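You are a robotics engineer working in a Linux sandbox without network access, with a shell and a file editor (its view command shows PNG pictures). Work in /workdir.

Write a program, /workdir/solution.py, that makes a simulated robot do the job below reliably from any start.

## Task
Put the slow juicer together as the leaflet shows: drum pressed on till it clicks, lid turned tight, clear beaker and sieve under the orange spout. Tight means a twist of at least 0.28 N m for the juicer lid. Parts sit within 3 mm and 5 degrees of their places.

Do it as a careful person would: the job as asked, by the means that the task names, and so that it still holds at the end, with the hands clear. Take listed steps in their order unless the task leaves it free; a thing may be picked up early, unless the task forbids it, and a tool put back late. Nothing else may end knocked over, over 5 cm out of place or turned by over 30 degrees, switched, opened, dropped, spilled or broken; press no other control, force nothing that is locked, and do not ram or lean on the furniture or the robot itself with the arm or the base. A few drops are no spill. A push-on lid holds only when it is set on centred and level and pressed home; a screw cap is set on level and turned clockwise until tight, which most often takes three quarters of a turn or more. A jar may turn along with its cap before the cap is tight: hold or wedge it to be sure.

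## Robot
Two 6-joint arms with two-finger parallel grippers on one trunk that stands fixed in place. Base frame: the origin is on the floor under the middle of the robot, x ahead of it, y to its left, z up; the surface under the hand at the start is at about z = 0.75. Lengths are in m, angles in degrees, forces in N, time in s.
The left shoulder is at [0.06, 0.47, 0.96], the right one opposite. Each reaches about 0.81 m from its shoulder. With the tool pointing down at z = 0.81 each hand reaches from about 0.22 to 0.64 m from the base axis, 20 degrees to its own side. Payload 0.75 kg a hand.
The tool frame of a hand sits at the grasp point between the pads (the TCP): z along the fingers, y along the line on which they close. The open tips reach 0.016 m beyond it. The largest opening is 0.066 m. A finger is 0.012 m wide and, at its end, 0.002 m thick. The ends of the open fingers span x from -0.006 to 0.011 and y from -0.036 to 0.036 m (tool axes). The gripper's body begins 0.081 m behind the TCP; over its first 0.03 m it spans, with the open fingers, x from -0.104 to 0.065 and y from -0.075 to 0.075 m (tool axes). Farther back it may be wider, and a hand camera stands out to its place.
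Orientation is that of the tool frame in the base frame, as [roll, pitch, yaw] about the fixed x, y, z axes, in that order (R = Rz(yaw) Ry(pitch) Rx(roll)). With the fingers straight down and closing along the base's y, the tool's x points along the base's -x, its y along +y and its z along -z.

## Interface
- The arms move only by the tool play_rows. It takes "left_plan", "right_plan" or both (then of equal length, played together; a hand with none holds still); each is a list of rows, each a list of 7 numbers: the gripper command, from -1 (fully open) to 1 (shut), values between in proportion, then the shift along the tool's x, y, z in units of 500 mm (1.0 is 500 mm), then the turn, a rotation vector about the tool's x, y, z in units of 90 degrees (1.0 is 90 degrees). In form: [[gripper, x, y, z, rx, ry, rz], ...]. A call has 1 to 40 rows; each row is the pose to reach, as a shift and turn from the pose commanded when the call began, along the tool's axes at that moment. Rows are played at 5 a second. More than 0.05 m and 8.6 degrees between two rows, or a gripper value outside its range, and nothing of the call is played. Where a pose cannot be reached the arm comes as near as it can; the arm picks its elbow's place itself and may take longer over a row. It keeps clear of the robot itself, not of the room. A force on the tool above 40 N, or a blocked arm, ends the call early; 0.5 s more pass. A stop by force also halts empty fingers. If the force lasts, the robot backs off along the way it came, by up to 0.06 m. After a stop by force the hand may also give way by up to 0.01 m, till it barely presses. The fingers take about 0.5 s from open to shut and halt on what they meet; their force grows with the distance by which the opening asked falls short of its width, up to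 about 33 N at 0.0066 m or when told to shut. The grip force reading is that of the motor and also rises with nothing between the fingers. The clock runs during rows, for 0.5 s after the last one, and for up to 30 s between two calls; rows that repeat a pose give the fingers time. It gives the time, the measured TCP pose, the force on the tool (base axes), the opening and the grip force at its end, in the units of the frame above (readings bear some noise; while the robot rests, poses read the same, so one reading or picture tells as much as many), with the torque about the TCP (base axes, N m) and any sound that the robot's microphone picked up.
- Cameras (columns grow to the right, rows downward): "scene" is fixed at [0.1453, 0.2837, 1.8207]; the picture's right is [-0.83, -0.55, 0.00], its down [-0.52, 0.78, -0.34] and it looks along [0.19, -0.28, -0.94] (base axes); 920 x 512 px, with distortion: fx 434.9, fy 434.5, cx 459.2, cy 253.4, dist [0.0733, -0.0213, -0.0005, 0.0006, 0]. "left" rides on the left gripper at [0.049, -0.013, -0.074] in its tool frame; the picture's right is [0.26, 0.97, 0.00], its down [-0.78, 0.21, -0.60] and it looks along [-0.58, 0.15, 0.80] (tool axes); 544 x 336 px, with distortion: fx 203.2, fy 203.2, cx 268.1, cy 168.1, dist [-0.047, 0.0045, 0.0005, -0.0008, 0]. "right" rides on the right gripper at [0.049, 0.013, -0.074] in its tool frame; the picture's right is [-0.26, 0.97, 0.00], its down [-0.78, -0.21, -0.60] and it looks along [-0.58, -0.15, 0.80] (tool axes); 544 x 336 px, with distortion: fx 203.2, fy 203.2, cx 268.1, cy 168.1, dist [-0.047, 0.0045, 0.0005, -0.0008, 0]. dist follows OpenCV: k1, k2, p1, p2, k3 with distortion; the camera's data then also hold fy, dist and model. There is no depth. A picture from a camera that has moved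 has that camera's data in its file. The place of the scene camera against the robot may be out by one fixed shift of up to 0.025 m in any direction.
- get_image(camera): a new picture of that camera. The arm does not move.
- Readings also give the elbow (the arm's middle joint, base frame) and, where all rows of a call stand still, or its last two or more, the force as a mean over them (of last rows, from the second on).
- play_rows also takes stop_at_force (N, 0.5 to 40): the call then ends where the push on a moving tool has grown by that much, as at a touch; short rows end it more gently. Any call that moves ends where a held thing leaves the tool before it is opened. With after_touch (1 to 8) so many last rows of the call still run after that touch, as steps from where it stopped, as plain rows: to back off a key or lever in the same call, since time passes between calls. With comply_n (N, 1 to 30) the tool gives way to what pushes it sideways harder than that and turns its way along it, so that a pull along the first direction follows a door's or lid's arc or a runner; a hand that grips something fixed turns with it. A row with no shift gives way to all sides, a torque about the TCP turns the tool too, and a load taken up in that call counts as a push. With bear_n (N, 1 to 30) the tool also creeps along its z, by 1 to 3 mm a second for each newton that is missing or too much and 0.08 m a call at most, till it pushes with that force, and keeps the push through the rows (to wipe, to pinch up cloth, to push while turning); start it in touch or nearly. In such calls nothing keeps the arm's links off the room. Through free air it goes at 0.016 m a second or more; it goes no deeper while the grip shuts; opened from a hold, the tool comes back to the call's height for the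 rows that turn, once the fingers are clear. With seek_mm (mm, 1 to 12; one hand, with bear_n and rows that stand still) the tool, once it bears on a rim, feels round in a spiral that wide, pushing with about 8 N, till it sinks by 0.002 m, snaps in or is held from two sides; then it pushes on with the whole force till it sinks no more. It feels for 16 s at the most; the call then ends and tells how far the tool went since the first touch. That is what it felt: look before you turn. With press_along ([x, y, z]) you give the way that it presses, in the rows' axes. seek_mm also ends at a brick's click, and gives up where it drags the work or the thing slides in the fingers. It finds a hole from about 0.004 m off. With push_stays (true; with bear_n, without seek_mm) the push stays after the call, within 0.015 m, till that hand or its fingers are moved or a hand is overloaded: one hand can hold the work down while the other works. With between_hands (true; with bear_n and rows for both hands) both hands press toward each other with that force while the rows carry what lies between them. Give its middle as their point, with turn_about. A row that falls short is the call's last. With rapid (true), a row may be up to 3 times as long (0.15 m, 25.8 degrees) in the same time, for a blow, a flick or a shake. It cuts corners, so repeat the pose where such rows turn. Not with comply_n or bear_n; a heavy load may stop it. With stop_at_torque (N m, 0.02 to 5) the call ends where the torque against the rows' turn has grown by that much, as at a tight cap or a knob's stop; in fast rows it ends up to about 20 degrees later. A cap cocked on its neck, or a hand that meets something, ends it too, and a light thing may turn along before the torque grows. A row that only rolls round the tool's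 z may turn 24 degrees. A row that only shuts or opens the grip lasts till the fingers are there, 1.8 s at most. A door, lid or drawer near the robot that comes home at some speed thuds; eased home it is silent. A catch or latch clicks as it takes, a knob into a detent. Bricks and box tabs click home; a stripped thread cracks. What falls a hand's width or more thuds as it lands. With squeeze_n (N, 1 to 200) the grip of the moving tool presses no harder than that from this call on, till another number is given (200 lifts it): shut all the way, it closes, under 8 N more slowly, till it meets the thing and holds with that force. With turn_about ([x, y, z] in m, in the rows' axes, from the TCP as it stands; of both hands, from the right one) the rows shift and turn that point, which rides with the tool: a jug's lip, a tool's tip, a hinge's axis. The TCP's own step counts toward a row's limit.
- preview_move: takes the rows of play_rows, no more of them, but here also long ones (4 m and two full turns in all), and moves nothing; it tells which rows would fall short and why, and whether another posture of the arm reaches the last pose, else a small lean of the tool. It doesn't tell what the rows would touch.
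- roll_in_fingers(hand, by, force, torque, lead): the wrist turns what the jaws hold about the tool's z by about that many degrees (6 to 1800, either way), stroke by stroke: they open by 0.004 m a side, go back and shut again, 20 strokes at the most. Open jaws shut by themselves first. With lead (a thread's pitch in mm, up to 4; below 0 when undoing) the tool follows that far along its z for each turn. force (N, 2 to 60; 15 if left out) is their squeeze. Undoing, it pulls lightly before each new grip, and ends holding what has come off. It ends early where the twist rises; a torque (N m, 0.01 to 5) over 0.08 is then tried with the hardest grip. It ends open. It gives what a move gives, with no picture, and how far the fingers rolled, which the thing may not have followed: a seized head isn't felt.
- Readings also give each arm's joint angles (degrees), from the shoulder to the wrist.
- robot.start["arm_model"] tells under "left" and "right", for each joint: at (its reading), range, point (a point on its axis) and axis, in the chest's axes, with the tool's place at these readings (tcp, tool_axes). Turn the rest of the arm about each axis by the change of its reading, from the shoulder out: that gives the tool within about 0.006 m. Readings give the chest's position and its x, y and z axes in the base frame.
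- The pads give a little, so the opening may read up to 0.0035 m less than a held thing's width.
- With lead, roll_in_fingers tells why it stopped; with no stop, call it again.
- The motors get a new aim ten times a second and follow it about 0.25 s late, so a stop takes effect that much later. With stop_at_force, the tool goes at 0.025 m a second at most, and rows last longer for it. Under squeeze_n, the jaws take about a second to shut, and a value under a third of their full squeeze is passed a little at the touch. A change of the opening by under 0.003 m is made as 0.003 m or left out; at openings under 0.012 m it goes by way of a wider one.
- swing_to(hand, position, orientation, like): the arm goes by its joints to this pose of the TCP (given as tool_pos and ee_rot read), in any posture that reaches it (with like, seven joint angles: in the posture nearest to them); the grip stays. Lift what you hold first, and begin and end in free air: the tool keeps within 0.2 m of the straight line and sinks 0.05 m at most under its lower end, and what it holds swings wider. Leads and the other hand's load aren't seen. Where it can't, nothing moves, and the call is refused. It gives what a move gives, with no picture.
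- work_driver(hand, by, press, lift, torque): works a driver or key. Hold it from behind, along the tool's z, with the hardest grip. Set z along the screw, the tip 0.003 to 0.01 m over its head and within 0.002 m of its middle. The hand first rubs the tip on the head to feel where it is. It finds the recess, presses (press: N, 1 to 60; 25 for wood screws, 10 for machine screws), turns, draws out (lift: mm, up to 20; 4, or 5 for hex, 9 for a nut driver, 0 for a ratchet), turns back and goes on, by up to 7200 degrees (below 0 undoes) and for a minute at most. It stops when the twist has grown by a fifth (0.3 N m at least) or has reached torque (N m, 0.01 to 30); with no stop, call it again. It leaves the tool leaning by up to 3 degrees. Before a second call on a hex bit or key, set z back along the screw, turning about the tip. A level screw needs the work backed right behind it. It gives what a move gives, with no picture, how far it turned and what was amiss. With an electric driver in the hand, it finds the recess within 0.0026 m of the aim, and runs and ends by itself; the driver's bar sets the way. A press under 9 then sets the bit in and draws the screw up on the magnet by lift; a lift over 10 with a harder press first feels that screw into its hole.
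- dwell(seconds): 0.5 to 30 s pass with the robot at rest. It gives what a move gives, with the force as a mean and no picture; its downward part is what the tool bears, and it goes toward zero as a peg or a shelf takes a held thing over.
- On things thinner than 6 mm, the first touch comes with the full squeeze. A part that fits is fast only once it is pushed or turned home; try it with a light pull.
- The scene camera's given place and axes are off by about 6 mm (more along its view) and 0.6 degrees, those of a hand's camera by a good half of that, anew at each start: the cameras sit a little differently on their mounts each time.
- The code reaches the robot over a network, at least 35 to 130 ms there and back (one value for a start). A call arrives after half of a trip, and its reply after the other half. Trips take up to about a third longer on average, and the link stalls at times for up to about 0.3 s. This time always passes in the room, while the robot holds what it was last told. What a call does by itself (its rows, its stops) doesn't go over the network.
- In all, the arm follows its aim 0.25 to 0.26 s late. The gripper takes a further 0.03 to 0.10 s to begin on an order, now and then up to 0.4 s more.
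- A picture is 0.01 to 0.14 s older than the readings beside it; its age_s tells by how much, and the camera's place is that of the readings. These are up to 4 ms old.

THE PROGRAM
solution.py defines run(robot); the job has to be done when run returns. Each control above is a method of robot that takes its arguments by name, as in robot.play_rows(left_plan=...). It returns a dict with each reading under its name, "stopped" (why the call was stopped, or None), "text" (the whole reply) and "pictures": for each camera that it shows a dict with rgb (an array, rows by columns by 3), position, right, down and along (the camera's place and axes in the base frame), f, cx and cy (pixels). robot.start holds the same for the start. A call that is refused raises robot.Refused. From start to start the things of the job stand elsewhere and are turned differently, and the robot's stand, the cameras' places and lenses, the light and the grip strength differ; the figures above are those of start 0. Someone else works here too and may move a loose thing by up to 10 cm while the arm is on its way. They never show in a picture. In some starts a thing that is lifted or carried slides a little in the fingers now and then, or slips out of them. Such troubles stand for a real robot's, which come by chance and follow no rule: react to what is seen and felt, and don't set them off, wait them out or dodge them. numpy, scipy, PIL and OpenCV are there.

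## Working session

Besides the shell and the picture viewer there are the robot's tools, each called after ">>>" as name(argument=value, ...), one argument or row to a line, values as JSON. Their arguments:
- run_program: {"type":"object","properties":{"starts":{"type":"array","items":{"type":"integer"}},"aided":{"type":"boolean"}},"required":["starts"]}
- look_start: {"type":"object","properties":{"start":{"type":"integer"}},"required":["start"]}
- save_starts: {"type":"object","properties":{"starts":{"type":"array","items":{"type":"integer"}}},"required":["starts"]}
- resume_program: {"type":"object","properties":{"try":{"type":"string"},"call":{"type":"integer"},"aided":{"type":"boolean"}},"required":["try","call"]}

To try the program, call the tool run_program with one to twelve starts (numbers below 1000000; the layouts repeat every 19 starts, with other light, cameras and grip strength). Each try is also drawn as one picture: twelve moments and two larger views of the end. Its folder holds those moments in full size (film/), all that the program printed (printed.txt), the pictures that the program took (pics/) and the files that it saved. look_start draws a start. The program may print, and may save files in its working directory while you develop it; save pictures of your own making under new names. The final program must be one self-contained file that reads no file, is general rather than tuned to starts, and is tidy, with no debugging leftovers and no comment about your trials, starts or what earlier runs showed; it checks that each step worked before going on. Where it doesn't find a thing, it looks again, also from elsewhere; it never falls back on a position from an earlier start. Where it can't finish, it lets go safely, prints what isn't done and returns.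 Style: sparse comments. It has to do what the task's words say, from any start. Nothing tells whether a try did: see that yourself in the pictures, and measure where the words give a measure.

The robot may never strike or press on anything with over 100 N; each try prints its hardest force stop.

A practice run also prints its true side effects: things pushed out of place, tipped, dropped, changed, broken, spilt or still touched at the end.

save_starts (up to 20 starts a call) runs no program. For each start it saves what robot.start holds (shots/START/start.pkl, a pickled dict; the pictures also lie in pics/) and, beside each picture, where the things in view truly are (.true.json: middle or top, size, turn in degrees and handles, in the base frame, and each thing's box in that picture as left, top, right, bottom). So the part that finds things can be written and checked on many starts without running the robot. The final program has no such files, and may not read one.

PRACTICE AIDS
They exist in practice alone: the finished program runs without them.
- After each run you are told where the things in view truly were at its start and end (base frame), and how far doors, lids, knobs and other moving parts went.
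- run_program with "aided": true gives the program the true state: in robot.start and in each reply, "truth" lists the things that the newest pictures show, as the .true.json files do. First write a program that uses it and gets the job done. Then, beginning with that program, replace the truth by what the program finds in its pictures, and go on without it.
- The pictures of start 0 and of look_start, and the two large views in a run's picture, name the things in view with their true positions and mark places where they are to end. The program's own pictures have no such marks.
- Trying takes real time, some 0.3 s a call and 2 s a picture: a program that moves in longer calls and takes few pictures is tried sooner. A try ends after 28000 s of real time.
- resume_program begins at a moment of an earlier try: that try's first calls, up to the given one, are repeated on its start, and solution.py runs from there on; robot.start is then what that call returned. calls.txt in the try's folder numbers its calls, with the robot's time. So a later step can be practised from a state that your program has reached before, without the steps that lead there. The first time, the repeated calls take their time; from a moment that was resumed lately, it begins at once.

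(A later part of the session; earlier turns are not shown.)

```bash
cd /workdir; cat src/70_search.py src/75_things.py
```

```text
# ---------------------------------------------------------------- finding things anywhere

# Mean and spread of the logarithms of brightness, of red against green and of blue against both; the table is 0.
COLOURS = {'teal': ((-.6, -.3, .11), (.7, .08, .07)), 'orange': ((-.65, .39, -.88), (.5, .12, .22)),
           'green': ((-.95, -.46, -.31), (.5, .15, .14)), 'brown': ((-1, .35, -.45), (.4, .12, .16)),
           'cream': ((-.5, .04, -.14), (.4, .05, .06)), 'steel': ((-.95, 0, -.04), (.45, .05, .05)),
           'dark': ((-1.35, -.02, -.01), (.42, .08, .08)), 'black': ((-2.4, 0, .02), (.7, .09, .09)),
           'glass': ((-.4, -.09, .03), (.3, .09, .06)), 'ivory': ((-.2, .02, -.08), (.45, .05, .07))}
WAYS = 8


def patch(colour, r, z, at=(0, 0)):
    """Points of a thing that show this colour."""
    a = np.arange(10) * 36 * DEG
    return WAYS + list(COLOURS).index(colour), np.c_[at[0] + r * np.cos(a), at[1] + r * np.sin(a), z + 0 * a] * MM


def grid(low, high, z, pitch=3 * MM):
    return box(np.arange(low[0], high[0], pitch), np.arange(low[1], high[1], pitch), [z])


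class Chart:
    """A view, as one layer for each direction of edges and one for each colour; blind where bodies are in the way."""

    def __init__(self, view, bodies=()):
        self.view = view
        gx, gy = (cv2.Sobel(view.image, -1, *order) / 8 for order in ((1, 0), (0, 1)))
        layers, (v, u) = [], np.indices(gx.shape[:2], np.float32)
        way = np.arctan2(2 * (gx * gy).sum(2), (gx * gx - gy * gy).sum(2)) / 2
        rise = np.sqrt((gx * gx + gy * gy).sum(2))
        beside = np.maximum(*(cv2.remap(rise, u + s * np.cos(way), v + s * np.sin(way), cv2.INTER_LINEAR) for s in (1, -1)))
        power = (rise / (25 + view.image[..., 0]) ** .7) ** 2
        strength = np.where(rise >= beside, power / (power + .13 ** 2), 0)
        for k in range(WAYS):
            layer = (strength * np.cos(way - k * np.pi / WAYS) ** 10).astype(np.float32)
            layers.append(cv2.GaussianBlur(cv2.dilate(layer, np.ones((3, 3))), (0, 0), .6))
        rgb = cv2.GaussianBlur(view.rgb.astype(np.float32), (0, 0), 1) + 8
        low, high = np.percentile(rgb.sum(2), (80, 95))
        white = np.median(rgb[(rgb.sum(2) >= low) & (rgb.sum(2) <= high)], axis=0)
        tints = np.log(rgb / white) @ np.array([[1 / 3, 1, -.5], [1 / 3, -1, -.5], [1 / 3, 0, 1]])
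        layers += [np.exp(-(((tints - mean) / sigma) ** 2).sum(2) / 4) for mean, sigma in COLOURS.values()]
        blind, eye = np.zeros(u[::4, ::4].size, bool), view.T[:3, 3]
        far = eye + view.rays(np.c_[u[::4, ::4].ravel(), v[::4, ::4].ravel()])
        for body, place in bodies:
            blind |= body.hides(apply(inv(place), eye), apply(inv(place), far))
        blind = cv2.dilate(blind.reshape(u[::4, ::4].shape).astype(np.uint8), np.ones((3, 3)))
        self.sight = 1 - cv2.resize(blind, u.shape[::-1])
        self.sight[[0, -1]] = self.sight[:, [0, -1]] = 0
        self.layers = np.array(layers, np.float32) * self.sight

    def read(self, X, layer):
        """For each row of points, the sum of a layer over them and how many of them are in sight."""
        u, v = np.moveaxis(np.clip(self.view.project(X).round(), 0, self.view.size - 1).astype(int), -1, 0)
        return np.array([self.layers[layer, v, u].sum(-1), self.sight[v, u].sum(-1)])


def candidates(charts, thing, places, turns, count=4):
    """The best few (score, pose) of a thing among these places and turns: sifted by colour, ranked by edges too."""
    colours = np.ones((len(turns), len(places)))
    for R, colour in zip(turns, colours):
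        for layer, points in thing.patches:
            live = colour > .3
            found, seen = sum(chart.read(places[live, None] + points @ R.T, layer) for chart in charts)
            colour[live] *= ((found + .6) / (seen + 2)) ** (1 / len(thing.patches))
    best = np.argsort(-colours, axis=None)[:8000]
    ways, spots = np.unravel_index(best[colours.flat[best] > .33], colours.shape)
    cells = np.unique(np.c_[ways, places[spots] // .04], axis=0, return_inverse=True)[1].ravel()
    scores = np.zeros(len(spots))
    for cell in np.unique(cells):
        own, sums = cells == cell, 0
        T = pose(places[spots[own]].mean(0), turns[ways[own][0]])
        for chart in charts:
            _, X, _, normals, _, _ = chart.view.trace(thing.shape, T, [(thing.shape, T)], 6)
            layer = (np.arctan2(normals[:, 1], normals[:, 0]) / np.pi * WAYS).round().astype(int) % WAYS
            sums = sums + chart.read(X + (places[spots[own]] - T[:3, 3])[:, None], layer)
        scores[own] = sums[0] / (sums[1] + 15) * colours[ways[own], spots[own]] ** .5
    result = []
    while len(result) < count and scores.any():
        k = scores.argmax()
        result.append((scores[k], pose(places[spots[k]], turns[ways[k]])))
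        scores[norm(places[spots] - places[spots[k]], axis=1) < .025] = 0
    return result


# ---------------------------------------------------------------- the juicer (sizes in mm)

class Thing(Frame):
    """A frame with a shape, patches of colour, and upright posts (x, y, radius, top) that enclose it."""

    def __init__(self, belief, name, shape, patches, posts):
        super().__init__(belief, None, np.zeros(6), None, shape)
        self.name, self.patches, self.bulk = name, patches, np.array(posts, float) * MM
        self.height = self.bulk[:, 3].max()

    @property
    def place(self):
        return self.world()[:3, 3]

    def posts(self):
        tops = apply(self.world(), self.bulk[:, [0, 1, 3]])
        return np.c_[tops[:, :2], self.bulk[:, 2], tops[:, 2]]

    def cloud(self):
        a = np.arange(12) * 30 * DEG
        return np.array([(x + r * c, y + r * s, z) for x, y, r, top in self.bulk for z in (0, top)
                         for c, s in zip(np.cos(a), np.sin(a))])


class Part(Thing):
    """A part with its seat on its host. It meets the host at entry above the seat, the fit is close from gate on,
    and it comes down to rest; one with play is let go just above that. It is held at height hold,
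    across its middle or by a wall that lies reach from it. A true sighting shows the share plain of its edges."""

    def __init__(self, belief, name, shape, patches, posts, host, seat, entry, gate, hold, width, plain,
                 reach=0, rest=0, tilts=(20, 45), squeeze=200, keyed=False, play=False):
        super().__init__(belief, name, shape, patches, posts)
        self.host, self.seat, self.tilts, self.squeeze = host, np.array(seat) * MM, tilts, squeeze
        self.entry, self.gate, self.rest = entry * MM, gate * MM, rest * MM
        self.hold, self.width, self.reach = hold * MM, width * MM, reach * MM
        self.opening = min(self.width + 20 * MM, OPEN)
        self.plain, self.keyed, self.play, self.fitted = plain, keyed, play, False
        self.last = self.heading = None

    def goal(self, above=0.0):
        return self.host.world() @ pose(self.seat + above * UP)

    def offset(self):
        """How far it is beside its seat, how far above it, and how much it leans."""
        D = inv(self.goal()) @ self.world()
        return norm(D[:2, 3]), D[2, 3], lean(D)

    def sits(self):
        aside, above, leaning = self.offset()
        return aside < 2.4 * MM and abs(above - self.rest / 2) < 2.7 * MM + self.rest / 2 and leaning < 3.5

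    def lose(self):
        self.last, self.T = self.place, None

    def grasp(self, T, heading, tilt, side):
        R = pointing(heading, tilt)
        return pose(apply(T, self.hold * UP) + side * self.reach * R[:, 1] - R @ PINCH, R)


def juicer(b):
    """The trays, the base, and the parts in the leaflet's order."""
    trays = [Thing(b, side + ' tray', TRAY, [patch('teal', 97, 6, (0, y)) for y in (45, -45)], [(0, 0, 1, 10)])
             for side in ('left', 'right')]
    base = Thing(b, 'base', BASE, [patch('ivory', 25, 85), patch('dark', 20, 11, (0, 105)), patch('dark', 20, 11, (0, -105))],
                 [(0, 0, 54, 110), (0, 0, 7, 127), (0, 90, 60, 17), (0, -90, 60, 17)])
    clear = Part(b, 'clear beaker', CLEAR, [patch('glass', 18, 40)], [(0, 0, 30, 64)],
                 base, (0, 94, 12), entry=5, gate=5, hold=44, width=59, plain=.37)
    black = Part(b, 'black beaker', BLACK, [patch('black', 18, 50)], [(0, 0, 30, 64)],
                 base, (0, -94, 12), entry=5, gate=5, hold=44, width=58, plain=.52)
    sieve = Part(b, 'sieve', SIEVE, [patch('steel', 26, 24)], [(0, 0, 30, 31)],
                 clear, (0, 0, 42), entry=22, gate=10, hold=27.5, width=58, plain=.53)
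    drum = Part(b, 'drum', DRUM, [patch('dark', 6, 10, (0, -62)), patch('orange', 2, 9, (0, 81)), patch('glass', 28, 25)],
                [(0, 0, 43, 50), (0, -55, 16, 20), (0, -72, 16, 20), (0, 55, 9, 17), (0, 77, 9, 17)],
                base, (0, 0, 100), entry=26, gate=10, hold=36, width=2.5, plain=.42, reach=41.8, rest=1, keyed=True)
    seal = Part(b, 'seal', SEAL, [patch('orange', 13.5, 7)], [(0, 0, 17, 10)],
                drum, (0, 0, 5), entry=36, gate=21, hold=7.5, width=32, plain=.6, tilts=(5, 40), squeeze=2.5, play=True)
    cage = Part(b, 'cage', CAGE, [patch('green', 36, 50)], [(0, 0, 38, 55)],
                drum, (0, 0, 5), entry=45, gate=8, hold=51, width=3, plain=.58, reach=36, play=True)
    strainer = Part(b, 'strainer', STRAINER, [patch('dark', 31, 60)], [(0, 0, 33, 65)],
                    drum, (0, 0, 5), entry=55, gate=10, hold=60.5, width=3.5, plain=.55, reach=31, play=True)
    auger = Part(b, 'auger', AUGER, [patch('brown', 10, 32)], [(0, 0, 22, 45), (0, 0, 8, 68)],
                 drum, (0, 0, 15), entry=55, gate=11, hold=62, width=13.5, plain=.52, tilts=(20, 50))
    lid = Part(b, 'lid', LID, [patch('glass', 30, 25)], [(0, 0, 47, 38), (0, 0, 23, 85)],
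               drum, (0, 0, 40), entry=42, gate=10, hold=66, width=46, plain=.41, rest=3, tilts=(35, 55))
    cone = Part(b, 'feed cone', CONE, [patch('cream', 25, 22)], [(0, 0, 31, 34)],
                lid, (0, 0, 72), entry=13, gate=13, hold=30, width=61, plain=.55, tilts=(25, 55), squeeze=9)
    pusher = Part(b, 'pusher', PUSHER, [patch('dark', 9, 40)], [(0, 0, 21, 45), (0, 0, 14, 71)],
                  cone, (0, 0, -23), entry=57, gate=38, hold=60, width=27, plain=.52, tilts=(30, 60))
    return trays, base, [clear, black, sieve, drum, seal, cage, strainer, auger, lid, cone, pusher]
```

```bash
cd /workdir; sed -n 1,330p src/80_job.py
```

```text
# ---------------------------------------------------------------- the job

class Job:
    def __init__(self, robot):
        self.robot, self.belief = robot, Belief()
        self.arms = [Arm(robot, self.belief, name) for name in ('left', 'right')]
        self.room = Frame(self.belief, np.eye(4), np.zeros(6))
        self.trays, self.base, self.parts = juicer(self.belief)
        self.drum, self.seal, self.auger, self.lid = (self.parts[k] for k in (3, 4, 7, 8))
        self.things = [*self.trays, self.base, *self.parts]
        self.turned = 0

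    # ---- moving

    def other(self, arm):
        return self.arms[arm is self.arms[0]]

    def nearer(self, point):
        return min(self.arms, key=lambda arm: norm(arm.shoulder - point))

    def posts(self, *without):
        """What stands about, with the table and the clutter behind the trays."""
        posts = [t.posts() for t in self.things if t.T is not None and t not in without]
        for tray in self.trays:
            x, y, _ = tray.place
            posts += [[(x + .18, y + dy, .06, TABLE + .11), (x + .24, y + dy, .06, TABLE + .27)] for dy in (-.16, -.08, 0, .08, .16)]
        return np.vstack([*posts, [(0, 0, 9, TABLE - 5 * MM)]])

    def cloud(self, arm):
        points = hand_cloud(arm.width)
        return np.vstack([points, apply(arm.load.T, arm.load.cloud())]) if arm.load else points

    def travel(self, arm, goal):
        """Goes to the goal, over whatever stands in the way."""
        start, cloud, posts = arm.pose, self.cloud(arm), self.posts(arm.load)
        end, routes = arm.angles(goal), []
        if end is None:
            raise Trouble(f'the {arm.name} arm cannot reach')
        for height in min(start[2, 3], goal[2, 3]) + np.arange(0, .31, .025):
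            tops = [arm.within_reach(shifted(T, max(height - T[2, 3], 0) * UP)) for T in (start, goal)]
            corners = [arm.joints.q, arm.angles(tops[0], arm.joints.q), arm.angles(tops[1], end), end]
            if any(q is None for q in corners):
                continue
            room = min(gaps(apply(arm.pose_at(q), cloud), posts).min() for q in np.linspace(*corners[1:3], 20))
            routes.append((room, corners))
            if room > .025:
                break
        if not routes:
            raise Trouble(f'the {arm.name} arm finds no way')
        corners, path = max(routes, key=lambda route: route[0])[1], []
        for a, b, pace in zip(corners, corners[1:], (.018, .028, .018)):
            d = gap(chain(a)[0], chain(b)[0])
            if norm(b - a) > .05:
                path += list(np.linspace(a, b, int(max(norm(d[:3]), norm(d[3:]) * .3) / pace) + 2)[1:])
        if path and not arm.follow(path):
            raise Trouble(f'the {arm.name} arm was held up')
        if not arm.synced:
            arm.jump(end)

    def vantage(self, arm, point, distance, slope, swing=0):
        """A pose from which the hand's camera sees the point just under the fingertips."""
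        options, cloud, posts = [], hand_cloud(OPEN), self.posts()
        for more in range(0, 40, 5):
            for farther in np.arange(0, .13, .03):
                for aside in range(-60, 61, 15):
                    R = pointing(arm.heading(point) + swing + aside, slope + more - 23)
                    ray = R @ [-np.sin(17 * DEG), arm.side * .06, np.cos(17 * DEG)]
                    T = pose(point - ray * (distance + farther) - R @ arm.camera.T[:3, 3], R)
                    options.append(((more / 15) ** 2 + (farther / .05) ** 2 + (aside / 30) ** 2, T))
        best = np.inf, None
        for cost, T in sorted(options, key=lambda option: option[0]):
            if cost < best[0]:
                cost += strain(arm.angles(T)) + 20 * crowding(apply(T, cloud), posts, .035)
                best = min(best, (cost, T), key=lambda option: option[0])
        if best[1] is None:
            raise Trouble(f'the {arm.name} arm finds no place to look from')
        return best[1]

    def park(self, arm, x=.26, y=.48):
        q = arm.angles(pose([x, arm.side * y, 1.1], pointing(0, 0)))
        if self.base.T is None:
            arm.jump(q)
        elif norm(q - arm.joints.q) > 5:
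            self.travel(arm, arm.pose_at(q))

    def use(self, arm):
        self.park(self.other(arm))
        return arm

    # ---- seeing

    def assembly(self):
        return [self.base, *(part for part in self.parts if part.fitted)]

    def see(self, arm, things, doubts, least, margin=.05):
        """Fits the first thing, with the others, under each doubt about its pose in turn and keeps the best fit.
        Gives the share of each thing's edges that was found, or None if the first is under least."""
        view, start, trials = arm.look(), self.belief.state(), []
        for k, doubt in enumerate(doubts):
            self.belief.restore(start)
            self.belief.loosen(things[0], doubt)
            shares = self.belief.fit(view, arm.camera, things)
            trials.append((shares[0] - margin * k, shares, self.belief.state()))
        merit, shares, state = max(trials, key=lambda trial: trial[0])
        self.belief.restore(state if merit > least else start)
        return shares if merit > least else None

    def overview(self):
        """Finds the trays and the base in the scene camera, whose error they share; the arms stand aside in turn."""
        things, charts = (*self.trays, self.base), []
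        turns = [turn('z', angle) for angle in range(-45, 46, 3)]
        for stand in ((.26, .48), (.2, .2), (.33, .48)):
            for arm in self.arms:
                self.park(arm, *stand)
            charts.append(Chart(View(self.robot.get_image(camera='scene')['pictures']['scene'])))
            found = [candidates(charts, thing, grid((.2, y - .25), (.75, y + .25), TABLE, 4 * MM), turns, 1)
                     for thing, y in zip(things, (.35, -.35, 0))]
            worst = min(best[0][0] if best else 0 for best in found)
            if worst > .42:
                break
        if worst < .28:
            raise Trouble('the base and the trays were not found')
        self.belief.put(self.room, np.eye(4), spread(16, 0, 0, .6))
        for thing, best in zip(things, found):
            self.belief.put(thing, best[0][1], spread(5, .5, .1, 1.8), self.room)

    def floor(self, places):
        """The places, each at the height of what bears it."""
        places = places * [1, 1, 0] + TABLE * UP
        for thing, size, height in ((self.trays[0], (.1, .145), 4), (self.trays[1], (.1, .145), 4), (self.base, (.06, .135), 12)):
            places[(abs(apply(inv(thing.world()), places)[:, :2]) < size).all(1), 2] += height * MM
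        return places

    def survey(self, arm, middle, size, parts):
        """Looks for the parts about a point, from three sides."""
        mark, charts = min((*self.trays, self.base), key=lambda thing: norm(thing.place - middle)), []
        self.use(arm).opening = OPEN
        for aside, distance, slope, swing in ((0, .31, 15, 0), (.05, .27, 35, 15), (-.05, .27, 40, -35)):
            self.travel(arm, self.vantage(arm, middle + [-.02, arm.side * aside, .02], distance, slope, arm.side * swing))
            view = arm.look()
            self.belief.fit(view, arm.camera, arm.fingers, .3)
            self.belief.fit(view, arm.camera, [mark], .22)
            charts.append((Chart(view, [(f.shape, f.world()) for f in arm.fingers]), inv(mark.world()) @ view.T))
        for chart, T in charts:
            chart.view.T = mark.world() @ T
        places, found = self.floor(grid(middle[:2] - size, middle[:2] + size, 0)), []
        for part in parts:
            turns = [turn('z', angle) for angle in range(0, 360, 6 if part.keyed else 360)]
            found += [(score, part, T) for score, T in candidates([chart for chart, _ in charts], part, places, turns)]
        for score, part, T in sorted(found, key=lambda item: -item[0]):
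            taken = np.vstack([t.posts()[:1] for t in self.things if t.T is not None])
            if score > .27 and part.T is None and (norm(taken[2:, :2] - T[:2, 3], axis=1) > taken[2:, 2] + .7 * part.bulk[0, 2]).all():
                self.belief.put(part, inv(mark.world()) @ T, spread(2.5, .7, .3, 4), mark)
                self.belief.attach(part, None)

    def missing(self):
        return [part for part in self.parts if part.T is None]

    def find_all(self):
        self.overview()
        for arm, tray in zip(self.arms, self.trays):
            self.survey(arm, tray.place, (.115, .16), self.missing())

    def seek(self, part):
        """Looks for a part where it last was, then all about the trays and the base."""
        spots = [] if part.last is None else [np.array([*part.last[:2], TABLE])]
        spots += [thing.place + [0, dy, 0] for thing in (*self.trays, self.base) for dy in (-.09, .09)]
        for spot in spots:
            self.survey(self.nearer(spot), spot, (.17, .17), self.missing())
            if part.T is not None:
                return
        raise Trouble('it was not found')

    # ---- the base

    def view_base(self, arm):
        self.use(arm).opening = OPEN
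        for slope, swing in ((45, 0), (55, -30)):
            self.travel(arm, self.vantage(arm, self.base.place + .06 * UP, .22, slope, arm.side * swing))
            if not self.see(arm, self.assembly(), (spread(1, .1, .05, .5), spread(10, .1, .05, 6)), .45):
                raise Trouble('the base is not where it was')

    def pull(self, arm, goal):
        """Pinches the front of the base's collar and slides the base to the goal."""
        base, options = self.base, []
        for swing in range(60, 91, 5):
            for tilt in range(30, 66, 5):
                R = pointing(bearing(base.world()[:3, 0]) - arm.side * swing, tilt)
                T = pose(.107 * UP - arm.side * .0457 * R[:, 1] - R @ PINCH, R)
                cost = sum(strain(arm.angles(shifted(T, p))) for p in (base.place + .02 * UP, goal))
                options.append((3 * cost + (90 - swing) / 25 + (tilt - 30) / 25, T))
        hold = min(options, key=lambda option: option[0])[1]
        arm.opening = 24 * MM
        self.travel(arm, drawn_back(shifted(hold, base.place), .045))
        if not self.see(arm, [base], (spread(.5, .1, .05, .3), spread(8, .1, .05, 5)), .45):
            raise Trouble('the base is not where it was')
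        arm.glide(shifted(hold, base.place), pace=.006)
        arm.settle(shifted(hold, base.place), 1.5 * MM, 3)
        arm.grip(0, 5)
        self.belief.attach(base, arm.hand)
        start, way, lead = shifted(arm.pose, 3 * MM * UP), goal - base.place, np.zeros(3)
        shares = [0, 0, 0, *np.linspace(0, 1, int(norm(way) / .025) + 2), 1]
        for before, share in zip(shares, shares[1:]):
            path = [arm.angles(shifted(start, s * way + lead), arm.joints.q) for s in np.linspace(before, share, 5)[[1, 2, 3, 4, 4]]]
            if arm.width < 2 * MM or lean(base.world()) > 8 or any(q is None for q in path):
                break
            if not arm.play([q + arm.lag.lead(q, 0) for q in path]):
                break
            lead = np.clip(lead + (start[:3, 3] + share * way - arm.pose[:3, 3]) * [.6, .6, 1.2], -.03, .03)
            self.see(arm, [base], [spread(1, 1, 1, 1)], .3)
        self.belief.attach(base, None)
        arm.glide(shifted(arm.pose, -3 * MM * UP), free=False)
        arm.grip(24 * MM)
        self.belief.put(base, level(base.world(), TABLE), spread(4, .3, .1, 3))
        arm.glide(arm.within_reach(drawn_back(arm.pose, .05)))

    def bring_base(self):
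        """Draws the base forward between the trays, till both hands can work over it."""
        for _ in range(4):
            try:
                arm = self.nearer(self.base.place)
                self.view_base(arm)
                middle = np.mean([tray.place for tray in self.trays], axis=0)
                easy = arm.shoulder[0] + np.sqrt(max(.565 ** 2 - (abs(arm.shoulder[1]) + abs(middle[1])) ** 2, .25 ** 2))
                goal = np.array([max(middle[0] - .035, easy), middle[1], TABLE])
                if self.base.place[0] < goal[0] + .018:
                    return self.view_base(self.other(arm))
                self.pull(arm, goal)
            except Trouble as trouble:
                print(f'Base: {trouble}; looking again.')
                self.overview()
        raise Trouble('the base could not be brought within reach')

    # ---- holding

    def stance(self, arm, part, T, tilt, side, lift, headings, posts):
        """The cost of holding the part at T with each heading."""
        costs, cloud = [], hand_cloud(part.opening)
        for heading in headings:
            hand = part.grasp(T, heading, tilt, side)
            cost = max(strain(arm.angles(hand)), strain(arm.angles(shifted(hand, lift * UP))))
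            if cost < np.inf:
                cost += 4 * crowding(apply(hand, cloud), posts, .016) + ((heading - arm.heading(T[:3, 3])) / 70) ** 2
            costs.append(cost)
        return np.array(costs)

    def choose(self, arm, part):
        """The cost, tilt, wall and the two headings with which the arm best takes the part to its seat."""
        headings, options = np.arange(-130, 61, 10) * arm.side, []
        here, there, posts = part.world(), part.goal(), self.posts(part)
        about = self.posts(part, self.drum, self.base) if part is self.seal else posts
        for tilt in range(part.tilts[0], part.tilts[1] + 1, 5):
            for side in (1, -1) if part.reach else (0,):
                twist = bearing(there[:3, 0]) - bearing(here[:3, 0]) if part.keyed else 0
                take = self.stance(arm, part, here, tilt, side, .03, headings - twist, posts)
                give = self.stance(arm, part, there, tilt, side, part.entry + .012, headings, about)
                i, j = (np.argmin(take + give),) * 2 if part.keyed else (np.argmin(take), np.argmin(give))
                options.append((take[i] + give[j] + (tilt - part.tilts[0]) / 15, tilt, side, headings[i] - twist, headings[j]))
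        return min(options)

    def carrying(self, arm, T, heading=None):
        """The hand's pose that gives the held part the pose T, turned about its axis to suit a heading."""
        hand = T @ inv(arm.load.T)
        return hand if heading is None else T @ pose(R=turn('z', heading - facing(hand))) @ inv(arm.load.T)

    def close(self, arm, part):
        arm.grip(0, 6 if part.squeeze > 10 else 14, squeeze_n=part.squeeze)
        if not part.width - 8 * MM < arm.width < part.width + 3 * MM:
            raise Trouble('the fingers did not close on it')

    def open(self, arm, opening):
        if arm.load:
            self.belief.attach(arm.load, None)
        arm.load = None
        arm.grip(min(opening, OPEN), squeeze_n=200)

    def fetch(self, part, lenience):
        (cost, tilt, side, heading, goal_heading), arm = min(((self.choose(a, part), a) for a in self.arms), key=lambda o: o[0])
        if cost == np.inf:
            raise Trouble('it is out of reach')
        part.heading = None if part.keyed else goal_heading

        def grasp(back=0.0):
            return drawn_back(part.grasp(part.world(), heading, tilt, side), back)

        def approach(back):
            """Looks from there, and again for as long as the part is not where it was thought to be."""
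            for _ in range(3):
                arm.glide(grasp(back)) if norm(gap(arm.pose, grasp(back))[:3]) > 4 * MM else None
                before = part.place
                if not self.see(arm, [part], (spread(.5, .3, .2, 1), spread(7, .3, .2, 8)), part.plain - lenience):
                    break
                if norm(part.place - before) < 5 * MM:
                    return
            part.lose()
            raise Trouble('it is not where it was')

        self.use(arm).opening = OPEN
        self.travel(arm, grasp(.075))
        approach(.075)
        arm.opening = part.opening
        clearance = (part.height - part.hold + 14 * MM) / np.cos(tilt * DEG)
        approach(clearance)
        arm.settle(grasp(clearance - 3 * MM), 1 * MM, 3)
        arm.glide(grasp(), pace=.005)
        arm.settle(grasp(), 1 * MM, 3)
        self.close(arm, part)
        arm.load = part
        self.belief.attach(part, arm.hand)
        arm.glide(arm.within_reach(shifted(arm.pose, .025 * UP)), pace=.005)
        self.belief.loosen(part, spread(1, .7, 1.5, 1.5))
        self.watch(arm)
        return arm

    def watch(self, arm, *others):
        """Sees how the part lies in the fingers, and against the others."""
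        shares = self.see(arm, [arm.load, *others], (spread(.4, .4, .5, .5), spread(3, 3, 5, 4)), .3)
        if not shares and not self.see(arm, [arm.load], [spread(6, 6, 12, 10)], arm.load.plain):
            raise Trouble('it is not seen in the fingers')
        if shares and others and max(shares[1:]) < .22:
            raise Astray('the base is not where it was')

    def put_down(self, arm):
        """Stands what the hand holds on a free spot of its tray."""
        part, tray = arm.load, self.trays[self.arms.index(arm)]
        cloud, posts, options = self.cloud(arm), self.posts(part), []
        for spot in apply(tray.world(), grid((-.06, -.1), (.061, .101), 4 * MM, .02)):
            for swing in (-50, -25, 0, 25, 50):
```

```bash
cd /workdir; sed -n 331,560p src/80_job.py; cat tools/build.py tools/dbg.py
```

```text
                T = self.carrying(arm, pose(spot), arm.heading(spot) + swing)
                options.append((strain(arm.angles(T)) + 10 * crowding(apply(T, cloud), posts, .03) + abs(swing) / 100, T))
        T = min(options, key=lambda option: option[0])[1]
        self.travel(arm, arm.within_reach(shifted(T, .03 * UP)))
        arm.glide(shifted(T, 3 * MM * UP), pace=.005, free=False)
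        self.open(arm, part.opening)
        arm.glide(arm.within_reach(drawn_back(arm.pose, part.height - part.hold + .03)), pace=.006)
        part.lose()

    # ---- fitting

    def deepest(self, arm, part):
        """How near to its seat a part that is held inside the drum comes before the fingers meet the rim."""
        cloud = hand_cloud(part.width + 6 * MM)
        for height in np.arange(2, 40) * MM:
            points = apply(inv(self.drum.world()) @ self.carrying(arm, part.goal(height), part.heading), cloud)
            if (norm(points[points[:, 2] < self.drum.height + 3 * MM, :2], axis=1) < 40.5 * MM).all():
                break
        return height

    def lower(self, arm, part):
        """Carries the part over its seat and brings it down; where it catches, it is lifted and aimed anew."""
        def at(height, aside=(0, 0)):
            return self.carrying(arm, shifted(part.goal(height), np.array([*aside, 0]) * MM), part.heading)

        self.belief.loosen(self.base, spread(.7, .05, .02, .4))
        self.travel(arm, arm.within_reach(drawn_back(at(part.entry + .012), .02)))
        self.watch(arm, *self.assembly())
        end = self.deepest(arm, part) if part is self.seal else part.rest + (2.5 if part.play else -3) * MM
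        start = max(part.gate, end) + 5 * MM
        if part.entry > start:
            arm.glide(at(part.entry + .008), pace=.006)
            self.watch(arm, *self.assembly())
            arm.settle(at(part.entry + .004), 1.2 * MM, 3)
        for aside in ((0, 0), (0, 0), (1.3, 0), (-1.3, 0), (0, 1.3), (0, -1.3)):
            self.descend(arm, part, lambda height: at(height, aside), start)
            self.watch(arm, *self.assembly())
            arm.settle(at(start - 1 * MM, aside), .7 * MM, 4)
            self.descend(arm, part, lambda height: at(height, aside), end)
            if part.offset()[1] < max(end, part.rest) + 3.5 * MM:
                break
            start = part.offset()[1] + 5 * MM
        else:
            raise Trouble('it catches on its way down')
        if part.play:
            self.watch(arm, *self.assembly())
            arm.settle(at(end), .9 * MM, 5)

    def descend(self, arm, part, at, end):
        """Goes to a height over the seat in short steps, and no farther than it gets."""
        start = part.offset()[1]
        for height in np.linspace(start, end, int(abs(start - end) / .009) + 2)[1:]:
            arm.glide(at(height), pace=.003, free=height > part.gate + 3 * MM)
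            if part.offset()[1] > height + 6 * MM:
                break
        if part.offset()[1] > max(end, part.rest) + 3 * MM:
            arm.glide(at(max(end, part.offset()[1] - 7 * MM)), pace=.003, free=False)

    def leave(self, arm, part):
        self.open(arm, part.width + (9 if part is self.seal else 14) * MM)
        part.lose()
        arm.glide(arm.within_reach(drawn_back(arm.pose, part.height - part.hold + .03)), pace=.006)
        arm.grip(OPEN, 2)

    def seated(self, arm, part, swings):
        """Whether the part is seen to sit in its place: from where the hand is (None), or from these sides.
        If it does not, it is left where it was seen, or lost."""
        doubts = spread(.3, .3, .3, .3), spread(3, 5, 5, 4), spread(5, 12, 12, 8)
        for swing in swings:
            if swing is not None:
                self.use(arm).opening = OPEN
                self.travel(arm, self.vantage(arm, apply(part.goal(), part.height / 2 * UP), .17, 35, arm.side * swing))
            self.belief.put(part, pose(part.seat + part.rest * UP), spread(1, .7, .7, 2), part.host)
            if not self.see(arm, [part, *self.assembly()], doubts, .33, .1):
                part.T = None
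            elif part.sits():
                return True
            else:
                self.belief.attach(part, None)
        return False

    def press(self):
        """Wedges the open fingers into the drum's mouth and pushes till it clicks."""
        drum = self.drum
        arm = self.use(self.nearer(drum.place))

        def at(height, tilt):
            R = pointing(arm.heading(drum.place), tilt)
            return pose(drum.place + (drum.height + height) * UP - R[:, 0] * PINCH[0], R)

        tilt = min(range(5, 41, 5), key=lambda t: strain(arm.angles(at(.03, t))) + t / 40)
        arm.opening = OPEN
        self.travel(arm, arm.within_reach(at(.05, tilt)))
        self.see(arm, self.assembly(), [spread(.5, .05, .02, .3)], .3)
        arm.settle(at(.024, tilt), 1.2 * MM)
        arm.glide(at(0, tilt), pace=.003, free=False)
        q = arm.joints.q
        for force in range(15, 71, 5):
            if self.clicked() or not arm.push(-force * UP, q) or arm.force[2] > 37:
                break
        arm.glide(arm.within_reach(at(.04, tilt)), pace=.006, free=False)
        if not self.clicked():
            raise Trouble('it did not click')

    def clicked(self):
        return any(arm.snaps for arm in self.arms)

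    def screw(self):
        """Turns the lid clockwise, stroke by stroke, till the twist is well over what is asked."""
        lid, options = self.lid, []
        for arm in self.arms:
            for tilt in range(35, 56, 5):
                headings = [h for h in arm.heading(lid.place) + np.arange(-45, 46, 5)
                            if strain(arm.angles(lid.grasp(lid.goal(), h, tilt, 0))) < 1]
                options.append((len(headings) - tilt / 5 - 30 * norm(arm.pose[:3, 3] - lid.place), arm, tilt, headings))
        _, arm, tilt, headings = max(options, key=lambda option: option[0])
        if len(headings) < 4:
            raise Trouble('it is out of reach')
        self.use(arm).opening = OPEN
        self.travel(arm, arm.within_reach(drawn_back(lid.grasp(lid.world(), headings[-1], tilt, 0), .05)))
        while self.turned < 720:
            self.see(arm, [lid, *self.assembly()], [spread(.3, 1, .3, .3)], .3)
            arm.glide(lid.grasp(lid.world(), headings[-1], tilt, 0), pace=.006)
            arm.settle(lid.grasp(lid.world(), headings[-1], tilt, 0), 1 * MM, 3)
            self.close(arm, lid)
            start = arm.pose
            twist = self.stroke(arm, headings[-1] - headings[0])
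            if twist and self.turned < 45:
                arm.glide(start, pace=.004, free=False)
                lid.fitted, self.turned = False, 0
                self.belief.attach(lid, None)
                raise Trouble('it jams')
            arm.glide(arm.pose, free=False)
            self.open(arm, OPEN)
            if twist:
                arm.glide(arm.within_reach(drawn_back(arm.pose, .05)), pace=.006)
                self.belief.put(lid, pose(lid.seat), spread(.4, .7, .4, 1), lid.host)
                return print(f'The lid is tight: {twist:.2f} N m after {self.turned:.0f} degrees.')
            arm.glide(*(lid.grasp(lid.world(), h, tilt, 0) for h in headings[::2]), pace=.02)
        raise Trouble('it does not come tight')

    def stroke(self, arm, span):
        """Turns the gripped lid by up to span, in smaller steps as it stiffens; gives the twist if it came tight."""
        axis, twists, angle = pose(self.lid.place), [0, 0], 0
        hold = inv(axis) @ arm.pose
        while angle < span - 2:
            pace = min(7.5 if twists[-1] < .24 else 3.5, span - angle)
            axis[2, 3] = arm.pose[2, 3] - hold[2, 3] - 2 * MM
            path = [arm.angles(axis @ pose(R=turn('z', -angle - share * pace)) @ hold, arm.joints.q) for share in (.4, .8, 1, 1, 1)]
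            if any(q is None for q in path):
                break
            way = np.sign(path[-1] - path[0]) * (abs(path[-1] - path[0]) > pace / 40)
            if not arm.play([q + arm.lag.lead(q, way) for q in path]):
                raise Trouble('the turn was cut short')
            angle, self.turned = angle + pace, self.turned + pace
            twists.append((arm.torque + np.cross(arm.pose[:3, 3] - axis[:3, 3], arm.force))[2])
            if twists[-1] > .7 or min(twists[-3:]) > .52:
                return twists[-1]
        return None

    # ---- the whole

    def set_in(self, part, lenience):
        arm = next((arm for arm in self.arms if arm.load), None)
        if not arm and part.T is None:
            fell_there = part.last is not None and norm((part.last - part.goal()[:3, 3])[:2]) < .05
            if fell_there and self.seated(self.nearer(part.last), part, (0, -40)):
                return
            if part.T is None:
                self.seek(part)
        arm = arm or self.fetch(part, lenience)
        self.lower(arm, part)
        self.leave(arm, part)
        if not self.seated(arm, part, (None, -40)):
            raise Trouble('it does not sit in its place')

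    def recover(self, trouble):
        """Frees the hands after a trouble. A part stays in the hand only while the base is looked for."""
        for arm in self.arms:
            if not arm.load and arm.opening < OPEN:
                self.open(arm, arm.width + 14 * MM)
            if arm.pose[2, 3] < 1.05:
                arm.glide(arm.within_reach(shifted(drawn_back(arm.pose, 0 if arm.load else .03), .03 * UP)), pace=.006)
        for arm in self.arms:
            if arm.load and isinstance(trouble, Astray):
                self.overview()
                self.view_base(self.other(arm))
                self.use(arm)
            elif arm.load:
                self.put_down(arm)

    def mount(self, part):
        trouble = None
        for attempt in range(8):
            try:
                if trouble:
                    self.recover(trouble)
                if not part.fitted:
                    self.set_in(part, .02 * attempt)
                    part.fitted = True
                return {self.drum: self.press, self.lid: self.screw}.get(part, bool)()
            except (Trouble, self.robot.Refused) as error:
                trouble = error
                print(f'{part.name.capitalize()}: {trouble}.')
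        part.fitted = False
        raise Trouble(f'the {part.name} could not be fitted')

    def work(self):
        self.find_all()
        self.bring_base()
        for part in self.parts:
            self.mount(part)

    def withdraw(self):
        """Puts down what is held and takes the hands clear."""
        for action in (lambda: self.recover(None), *(lambda arm=arm: self.park(arm) for arm in self.arms)):
            try:
                action()
            except (Trouble, self.robot.Refused) as trouble:
                print(f'While withdrawing: {trouble}.')


def run(robot):
    job = Job(robot)
    try:
        job.work()
        print('The juicer is put together.')
    except (Trouble, robot.Refused) as trouble:
        print(f'Stopped: {trouble}. Not fitted: ' + ', '.join(part.name for part in job.parts if not part.fitted) + '.')
    job.withdraw()
"""build.py [dbg xN] [RUN:CALL]"""
import glob,sys,base64
src=''.join(open(f).read() for f in sorted(glob.glob('/workdir/src/*.py')))
for extra in sys.argv[1:]:
    if ':' in extra:
        run,call=extra.split(':'); f=glob.glob(f'/workdir/runs/{run}*/state_{call}_*.bin')[0]; print(f)
        src+=f'\nSTATE = ({call}, {base64.b64encode(open(f,"rb").read())!r}, {f.split("_")[-1][:-4]!r})\n'
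    else: src+='\n'+open('/workdir/tools/'+extra+'.py').read()
compile(src,'solution.py','exec'); open('/workdir/solution.py','w').write(src); print(len(src.split('\n')),'lines')


# ================================================================ development hooks
import pickle, time, traceback, base64, zlib
np.set_printoptions(precision=3, suppress=True, linewidth=200)
NAMES = {'slow juicer base': 'base', 'green wiper cage': 'cage', 'clear juice beaker': 'clear beaker', 'froth sieve': 'sieve', 'orange seal': 'seal', 'cone strainer': 'strainer', 'black pulp beaker': 'black beaker', 'brown auger': 'auger', 'cream feed cone': 'feed cone', 'black pusher': 'pusher', 'juicing drum': 'drum', 'juicer lid': 'lid', 'left juicer tray': 'left tray', 'right juicer tray': 'right tray'}
KEYS = ('time_s', 'left_', 'right_', 'left j', 'right j', 'chest')
TAP = None
class Tap:
    """records every call"""
    def __init__(s, robot):
        global TAP; TAP = s
        s.robot, s.start, s.Refused, s.calls, s.truth, s.first, s.log, s.fresh = robot, robot.start, robot.Refused, [], {}, 0, [], set()
        s.note(robot.start)
    @property
    def n(s): return s.first + len(s.calls)
    def note(s, r):
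        if r.get('truth'): s.fresh = set()
        for t in r.get('truth') or []:
            if t['name'] in NAMES: s.truth[NAMES[t['name']]] = t; s.fresh.add(NAMES[t['name']])
    def __getattr__(s, name):
        def call(**kw):
            r = getattr(s.robot, name)(**kw); s.note(r)
            s.calls.append((name, kw, {k: v for k, v in r.items() if k != 'pictures' and k != 'text'}, {c: {k: v for k, v in p.items() if k != 'rgb'} for c, p in (r.get('pictures') or {}).items()}))
            if name != 'get_image':
                odd = [l for l in r['text'].split('\n') if l and not l.startswith(KEYS) and not l.startswith(('truth', 'stops so far'))]
                if odd or r['stopped']: print('   call', s.n, 'says', r['stopped'], '|', ' '.join(odd)[:400])
            return r
        return call
    def tp(s, name):
        t = s.truth[name]
        return pose([*t['centre'][:2], t['foot_top_z'][0]], turn('z', t['yaw'] + 90))
    def tell(s, name):
        t = s.truth.get(name)
        return t and (t['centre'], t['foot_top_z'], t['yaw'], t['tilt'])
    def dump(s):
        start = {k: v for k, v in s.start.items() if k != 'pictures'}
        pickle.dump((start, s.first, s.calls, s.log), open('tape.pkl', 'wb'))
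def mm(v): return (np.asarray(v) * 1000).round(1).tolist()
def frozen(job):
    keep = job.robot
    job.robot = None
    for a in job.arms: a.robot = None
    class P(pickle.Pickler):
        def persistent_id(s, o):
            if isinstance(o, Shape): return next((k for k, v in globals().items() if v is o), None) or ('F1' if o is FINGERS[1] else 'F-1')
            if isinstance(o, type) and globals().get(o.__name__) is o and o.__module__ == Job.__module__: return 'class ' + o.__name__
    import io
    f = io.BytesIO(); P(f).dump(job)
    job.robot = keep
    for a in job.arms: a.robot = keep
    return zlib.compress(f.getvalue())
def thawed(data, robot):
    import io
    class U(pickle.Unpickler):
        def persistent_load(s, k): return FINGERS[int(k[1:])] if k in ('F1', 'F-1') else globals()[k.replace('class ', '')]
    job = U(io.BytesIO(zlib.decompress(data))).load(); job.robot = robot
    for a in job.arms: a.robot = robot
    return job
def checkpoint(job, tag):
    open(f'state_{TAP.n}_{tag.replace(" ", "_")}.bin', 'wb').write(frozen(job)); print(f'== [{TAP.n}] {tag}  cpu {time.process_time():.0f}')
import builtins
LOG = []
def print(*a, **k):
    LOG.append(f'[{TAP.n}] ' + ' '.join(map(str, a)))
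_fit = Belief.fit
def fit(self, view, camera, things, least=0.0):
    before = [inv(camera.world()) @ t.world() for t in things]
    out = _fit(self, view, camera, things, least)
    names = [getattr(t, 'name', 'finger') for t in things]
    TAP.log.append(('fit', getattr(view, 'n', None), names, out, camera.world(), [(getattr(f, 'name', None) or ('F1' if f.shape is FINGERS[1] else 'F-1'), f.world()) for f in self.frames if f.shape and f.T is not None]))
    if names[0] != 'finger': print('   fit', '; '.join(f'{n[:6]} {s:.2f} d{norm((inv(camera.world()) @ t.world())[:3, 3] - B[:3, 3]) * 1000:.1f}' for n, s, t, B in zip(names, out, things, before) if s > 0 or n == names[0]))
    return out
Belief.fit = fit
_look = Arm.look
def look(self):
    v = _look(self); v.n = TAP.n; TAP.log.append(('look', v.n, self.name, self.joints.q, self.width, {k: TAP.truth[k] for k in TAP.fresh})); return v
Arm.look = look
_follow = Arm.follow
def follow(self, path, free=True, **o):
    q0 = self.joints.q; x = self.lag.x.copy(); r = _follow(self, path, free, **o)
    miss = chain(self.joints.q)[0][:3, 3] - chain(path[-1])[0][:3, 3]
    TAP.log.append(('move', TAP.n, self.name, q0, np.array(path), self.joints.q, x, free, self.force, self.load and self.load.name))
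    p = self.load; off = ' off ' + str(mm(gap(p.goal(), p.world())[:3])) if p and p.offset()[0] < .01 else ''
    print('     move', self.name[0], len(path), 'by', mm(chain(path[-1])[0][:3, 3] - chain(q0)[0][:3, 3]), 'miss', mm(miss), 'F', self.force.tolist(), 'w', mm(self.width), off)
    return r
Arm.follow = follow
_play = Arm.play
def play(self, commands, **o):
    r = _play(self, commands, **o)
    if sys._getframe(1).f_code.co_name in ('push', 'stroke', 'pull'): print('     play', self.name[0], sys._getframe(1).f_code.co_name, mm(self.pose[:3, 3]), 'F', self.force.tolist(), 'T', self.torque.tolist(), 'w', mm(self.width))
    return r
Arm.play = play
def rel(job, part):
    t = TAP
    if part.T is None: return part.name + ' unknown'
    s = f'{part.name} belief {mm(gap(part.goal(), part.world())[:3])} {part.offset()[2]:.1f}'
    if part.name in t.fresh and 'base' in t.truth:
        seat = sum(p.seat for p in [part] + [h for h in (part.host, getattr(part.host, 'host', 0), getattr(getattr(part.host, 'host', 0), 'host', 0)) if isinstance(h, Part)])
        s += f" true {mm(apply(inv(t.tp('base')), t.tp(part.name)[:3, 3]) - seat)} {t.truth[part.name]['tilt']} yaw {t.truth[part.name]['yaw'] - t.truth['base']['yaw']}"
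    return s
def wrap(name, after=None, before=None):
    f = getattr(Job, name)
    def g(job, *a, **k):
        if before: before(job, *a)
        r = f(job, *a, **k)
        if after: after(job, r, *a)
        return r
    setattr(Job, name, g)
wrap('choose', lambda job, r, arm, part: print('  choose', part.name, arm.name, np.round(r, 1).tolist()))
wrap('seated', lambda job, r, arm, part, *a: print('  SEATED' if r else '  NOT SEATED', rel(job, part)))
wrap('lower', lambda job, r, arm, part: print('  lowered', rel(job, part)))
wrap('watch', lambda job, r, arm, *o: o and print('    watch', rel(job, arm.load)))
wrap('close', lambda job, r, arm, part: print('  held', mm(arm.width)))
wrap('survey', lambda job, r, *a: print('  survey: missing', [p.name for p in job.missing()]))
wrap('view_base', lambda job, r, *a: print('  base at', job.base.place, round(bearing(job.base.world()[:3, 0]), 1), TAP.tell('base')))
wrap('seek', lambda job, r, part: print('  SOUGHT', part.name, mm(part.place), round(lean(part.world())), 'true', TAP.tell(part.name)))
wrap('recover', lambda job, r, t: print('  recovered'))
CASES = []
_see = Job.see
def see(job, arm, things, *a, **k):
    CASES.append(dict(n=TAP.n + 1, who=sys._getframe(1).f_code.co_name, arm=arm.name, things=[t.name for t in things], args=a, job=frozen(job)))
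    r = _see(job, arm, things, *a, **k); CASES[-1]['truth'] = {k: TAP.truth[k] for k in TAP.fresh}
    return r
Job.see = see
wrap('mount', None, lambda job, part: checkpoint(job, 'before ' + part.name))
wrap('bring_base', None, lambda job: checkpoint(job, 'found'))
import sys
STATE = None
_run = run
def resume(job, tag):
    if tag == 'found': job.bring_base()
    for part in job.parts:
        if not part.fitted: job.mount(part)
    job.withdraw()
def run(robot):
    tap = Tap(robot)
    try:
        if STATE: tap.first = STATE[0]; resume(thawed(base64.b64decode(STATE[1]), tap), STATE[2])
        else: _run(tap)
    except Exception: print('CRASH', traceback.format_exc())
    tap.dump(); pickle.dump(CASES, open('cases.pkl', 'wb')); open('log.txt', 'w').write('\n'.join(LOG) + '\n')
    builtins.print('\n'.join(l[:200] for l in LOG if not l.split('] ', 1)[1].startswith((' ', '=='))))
```

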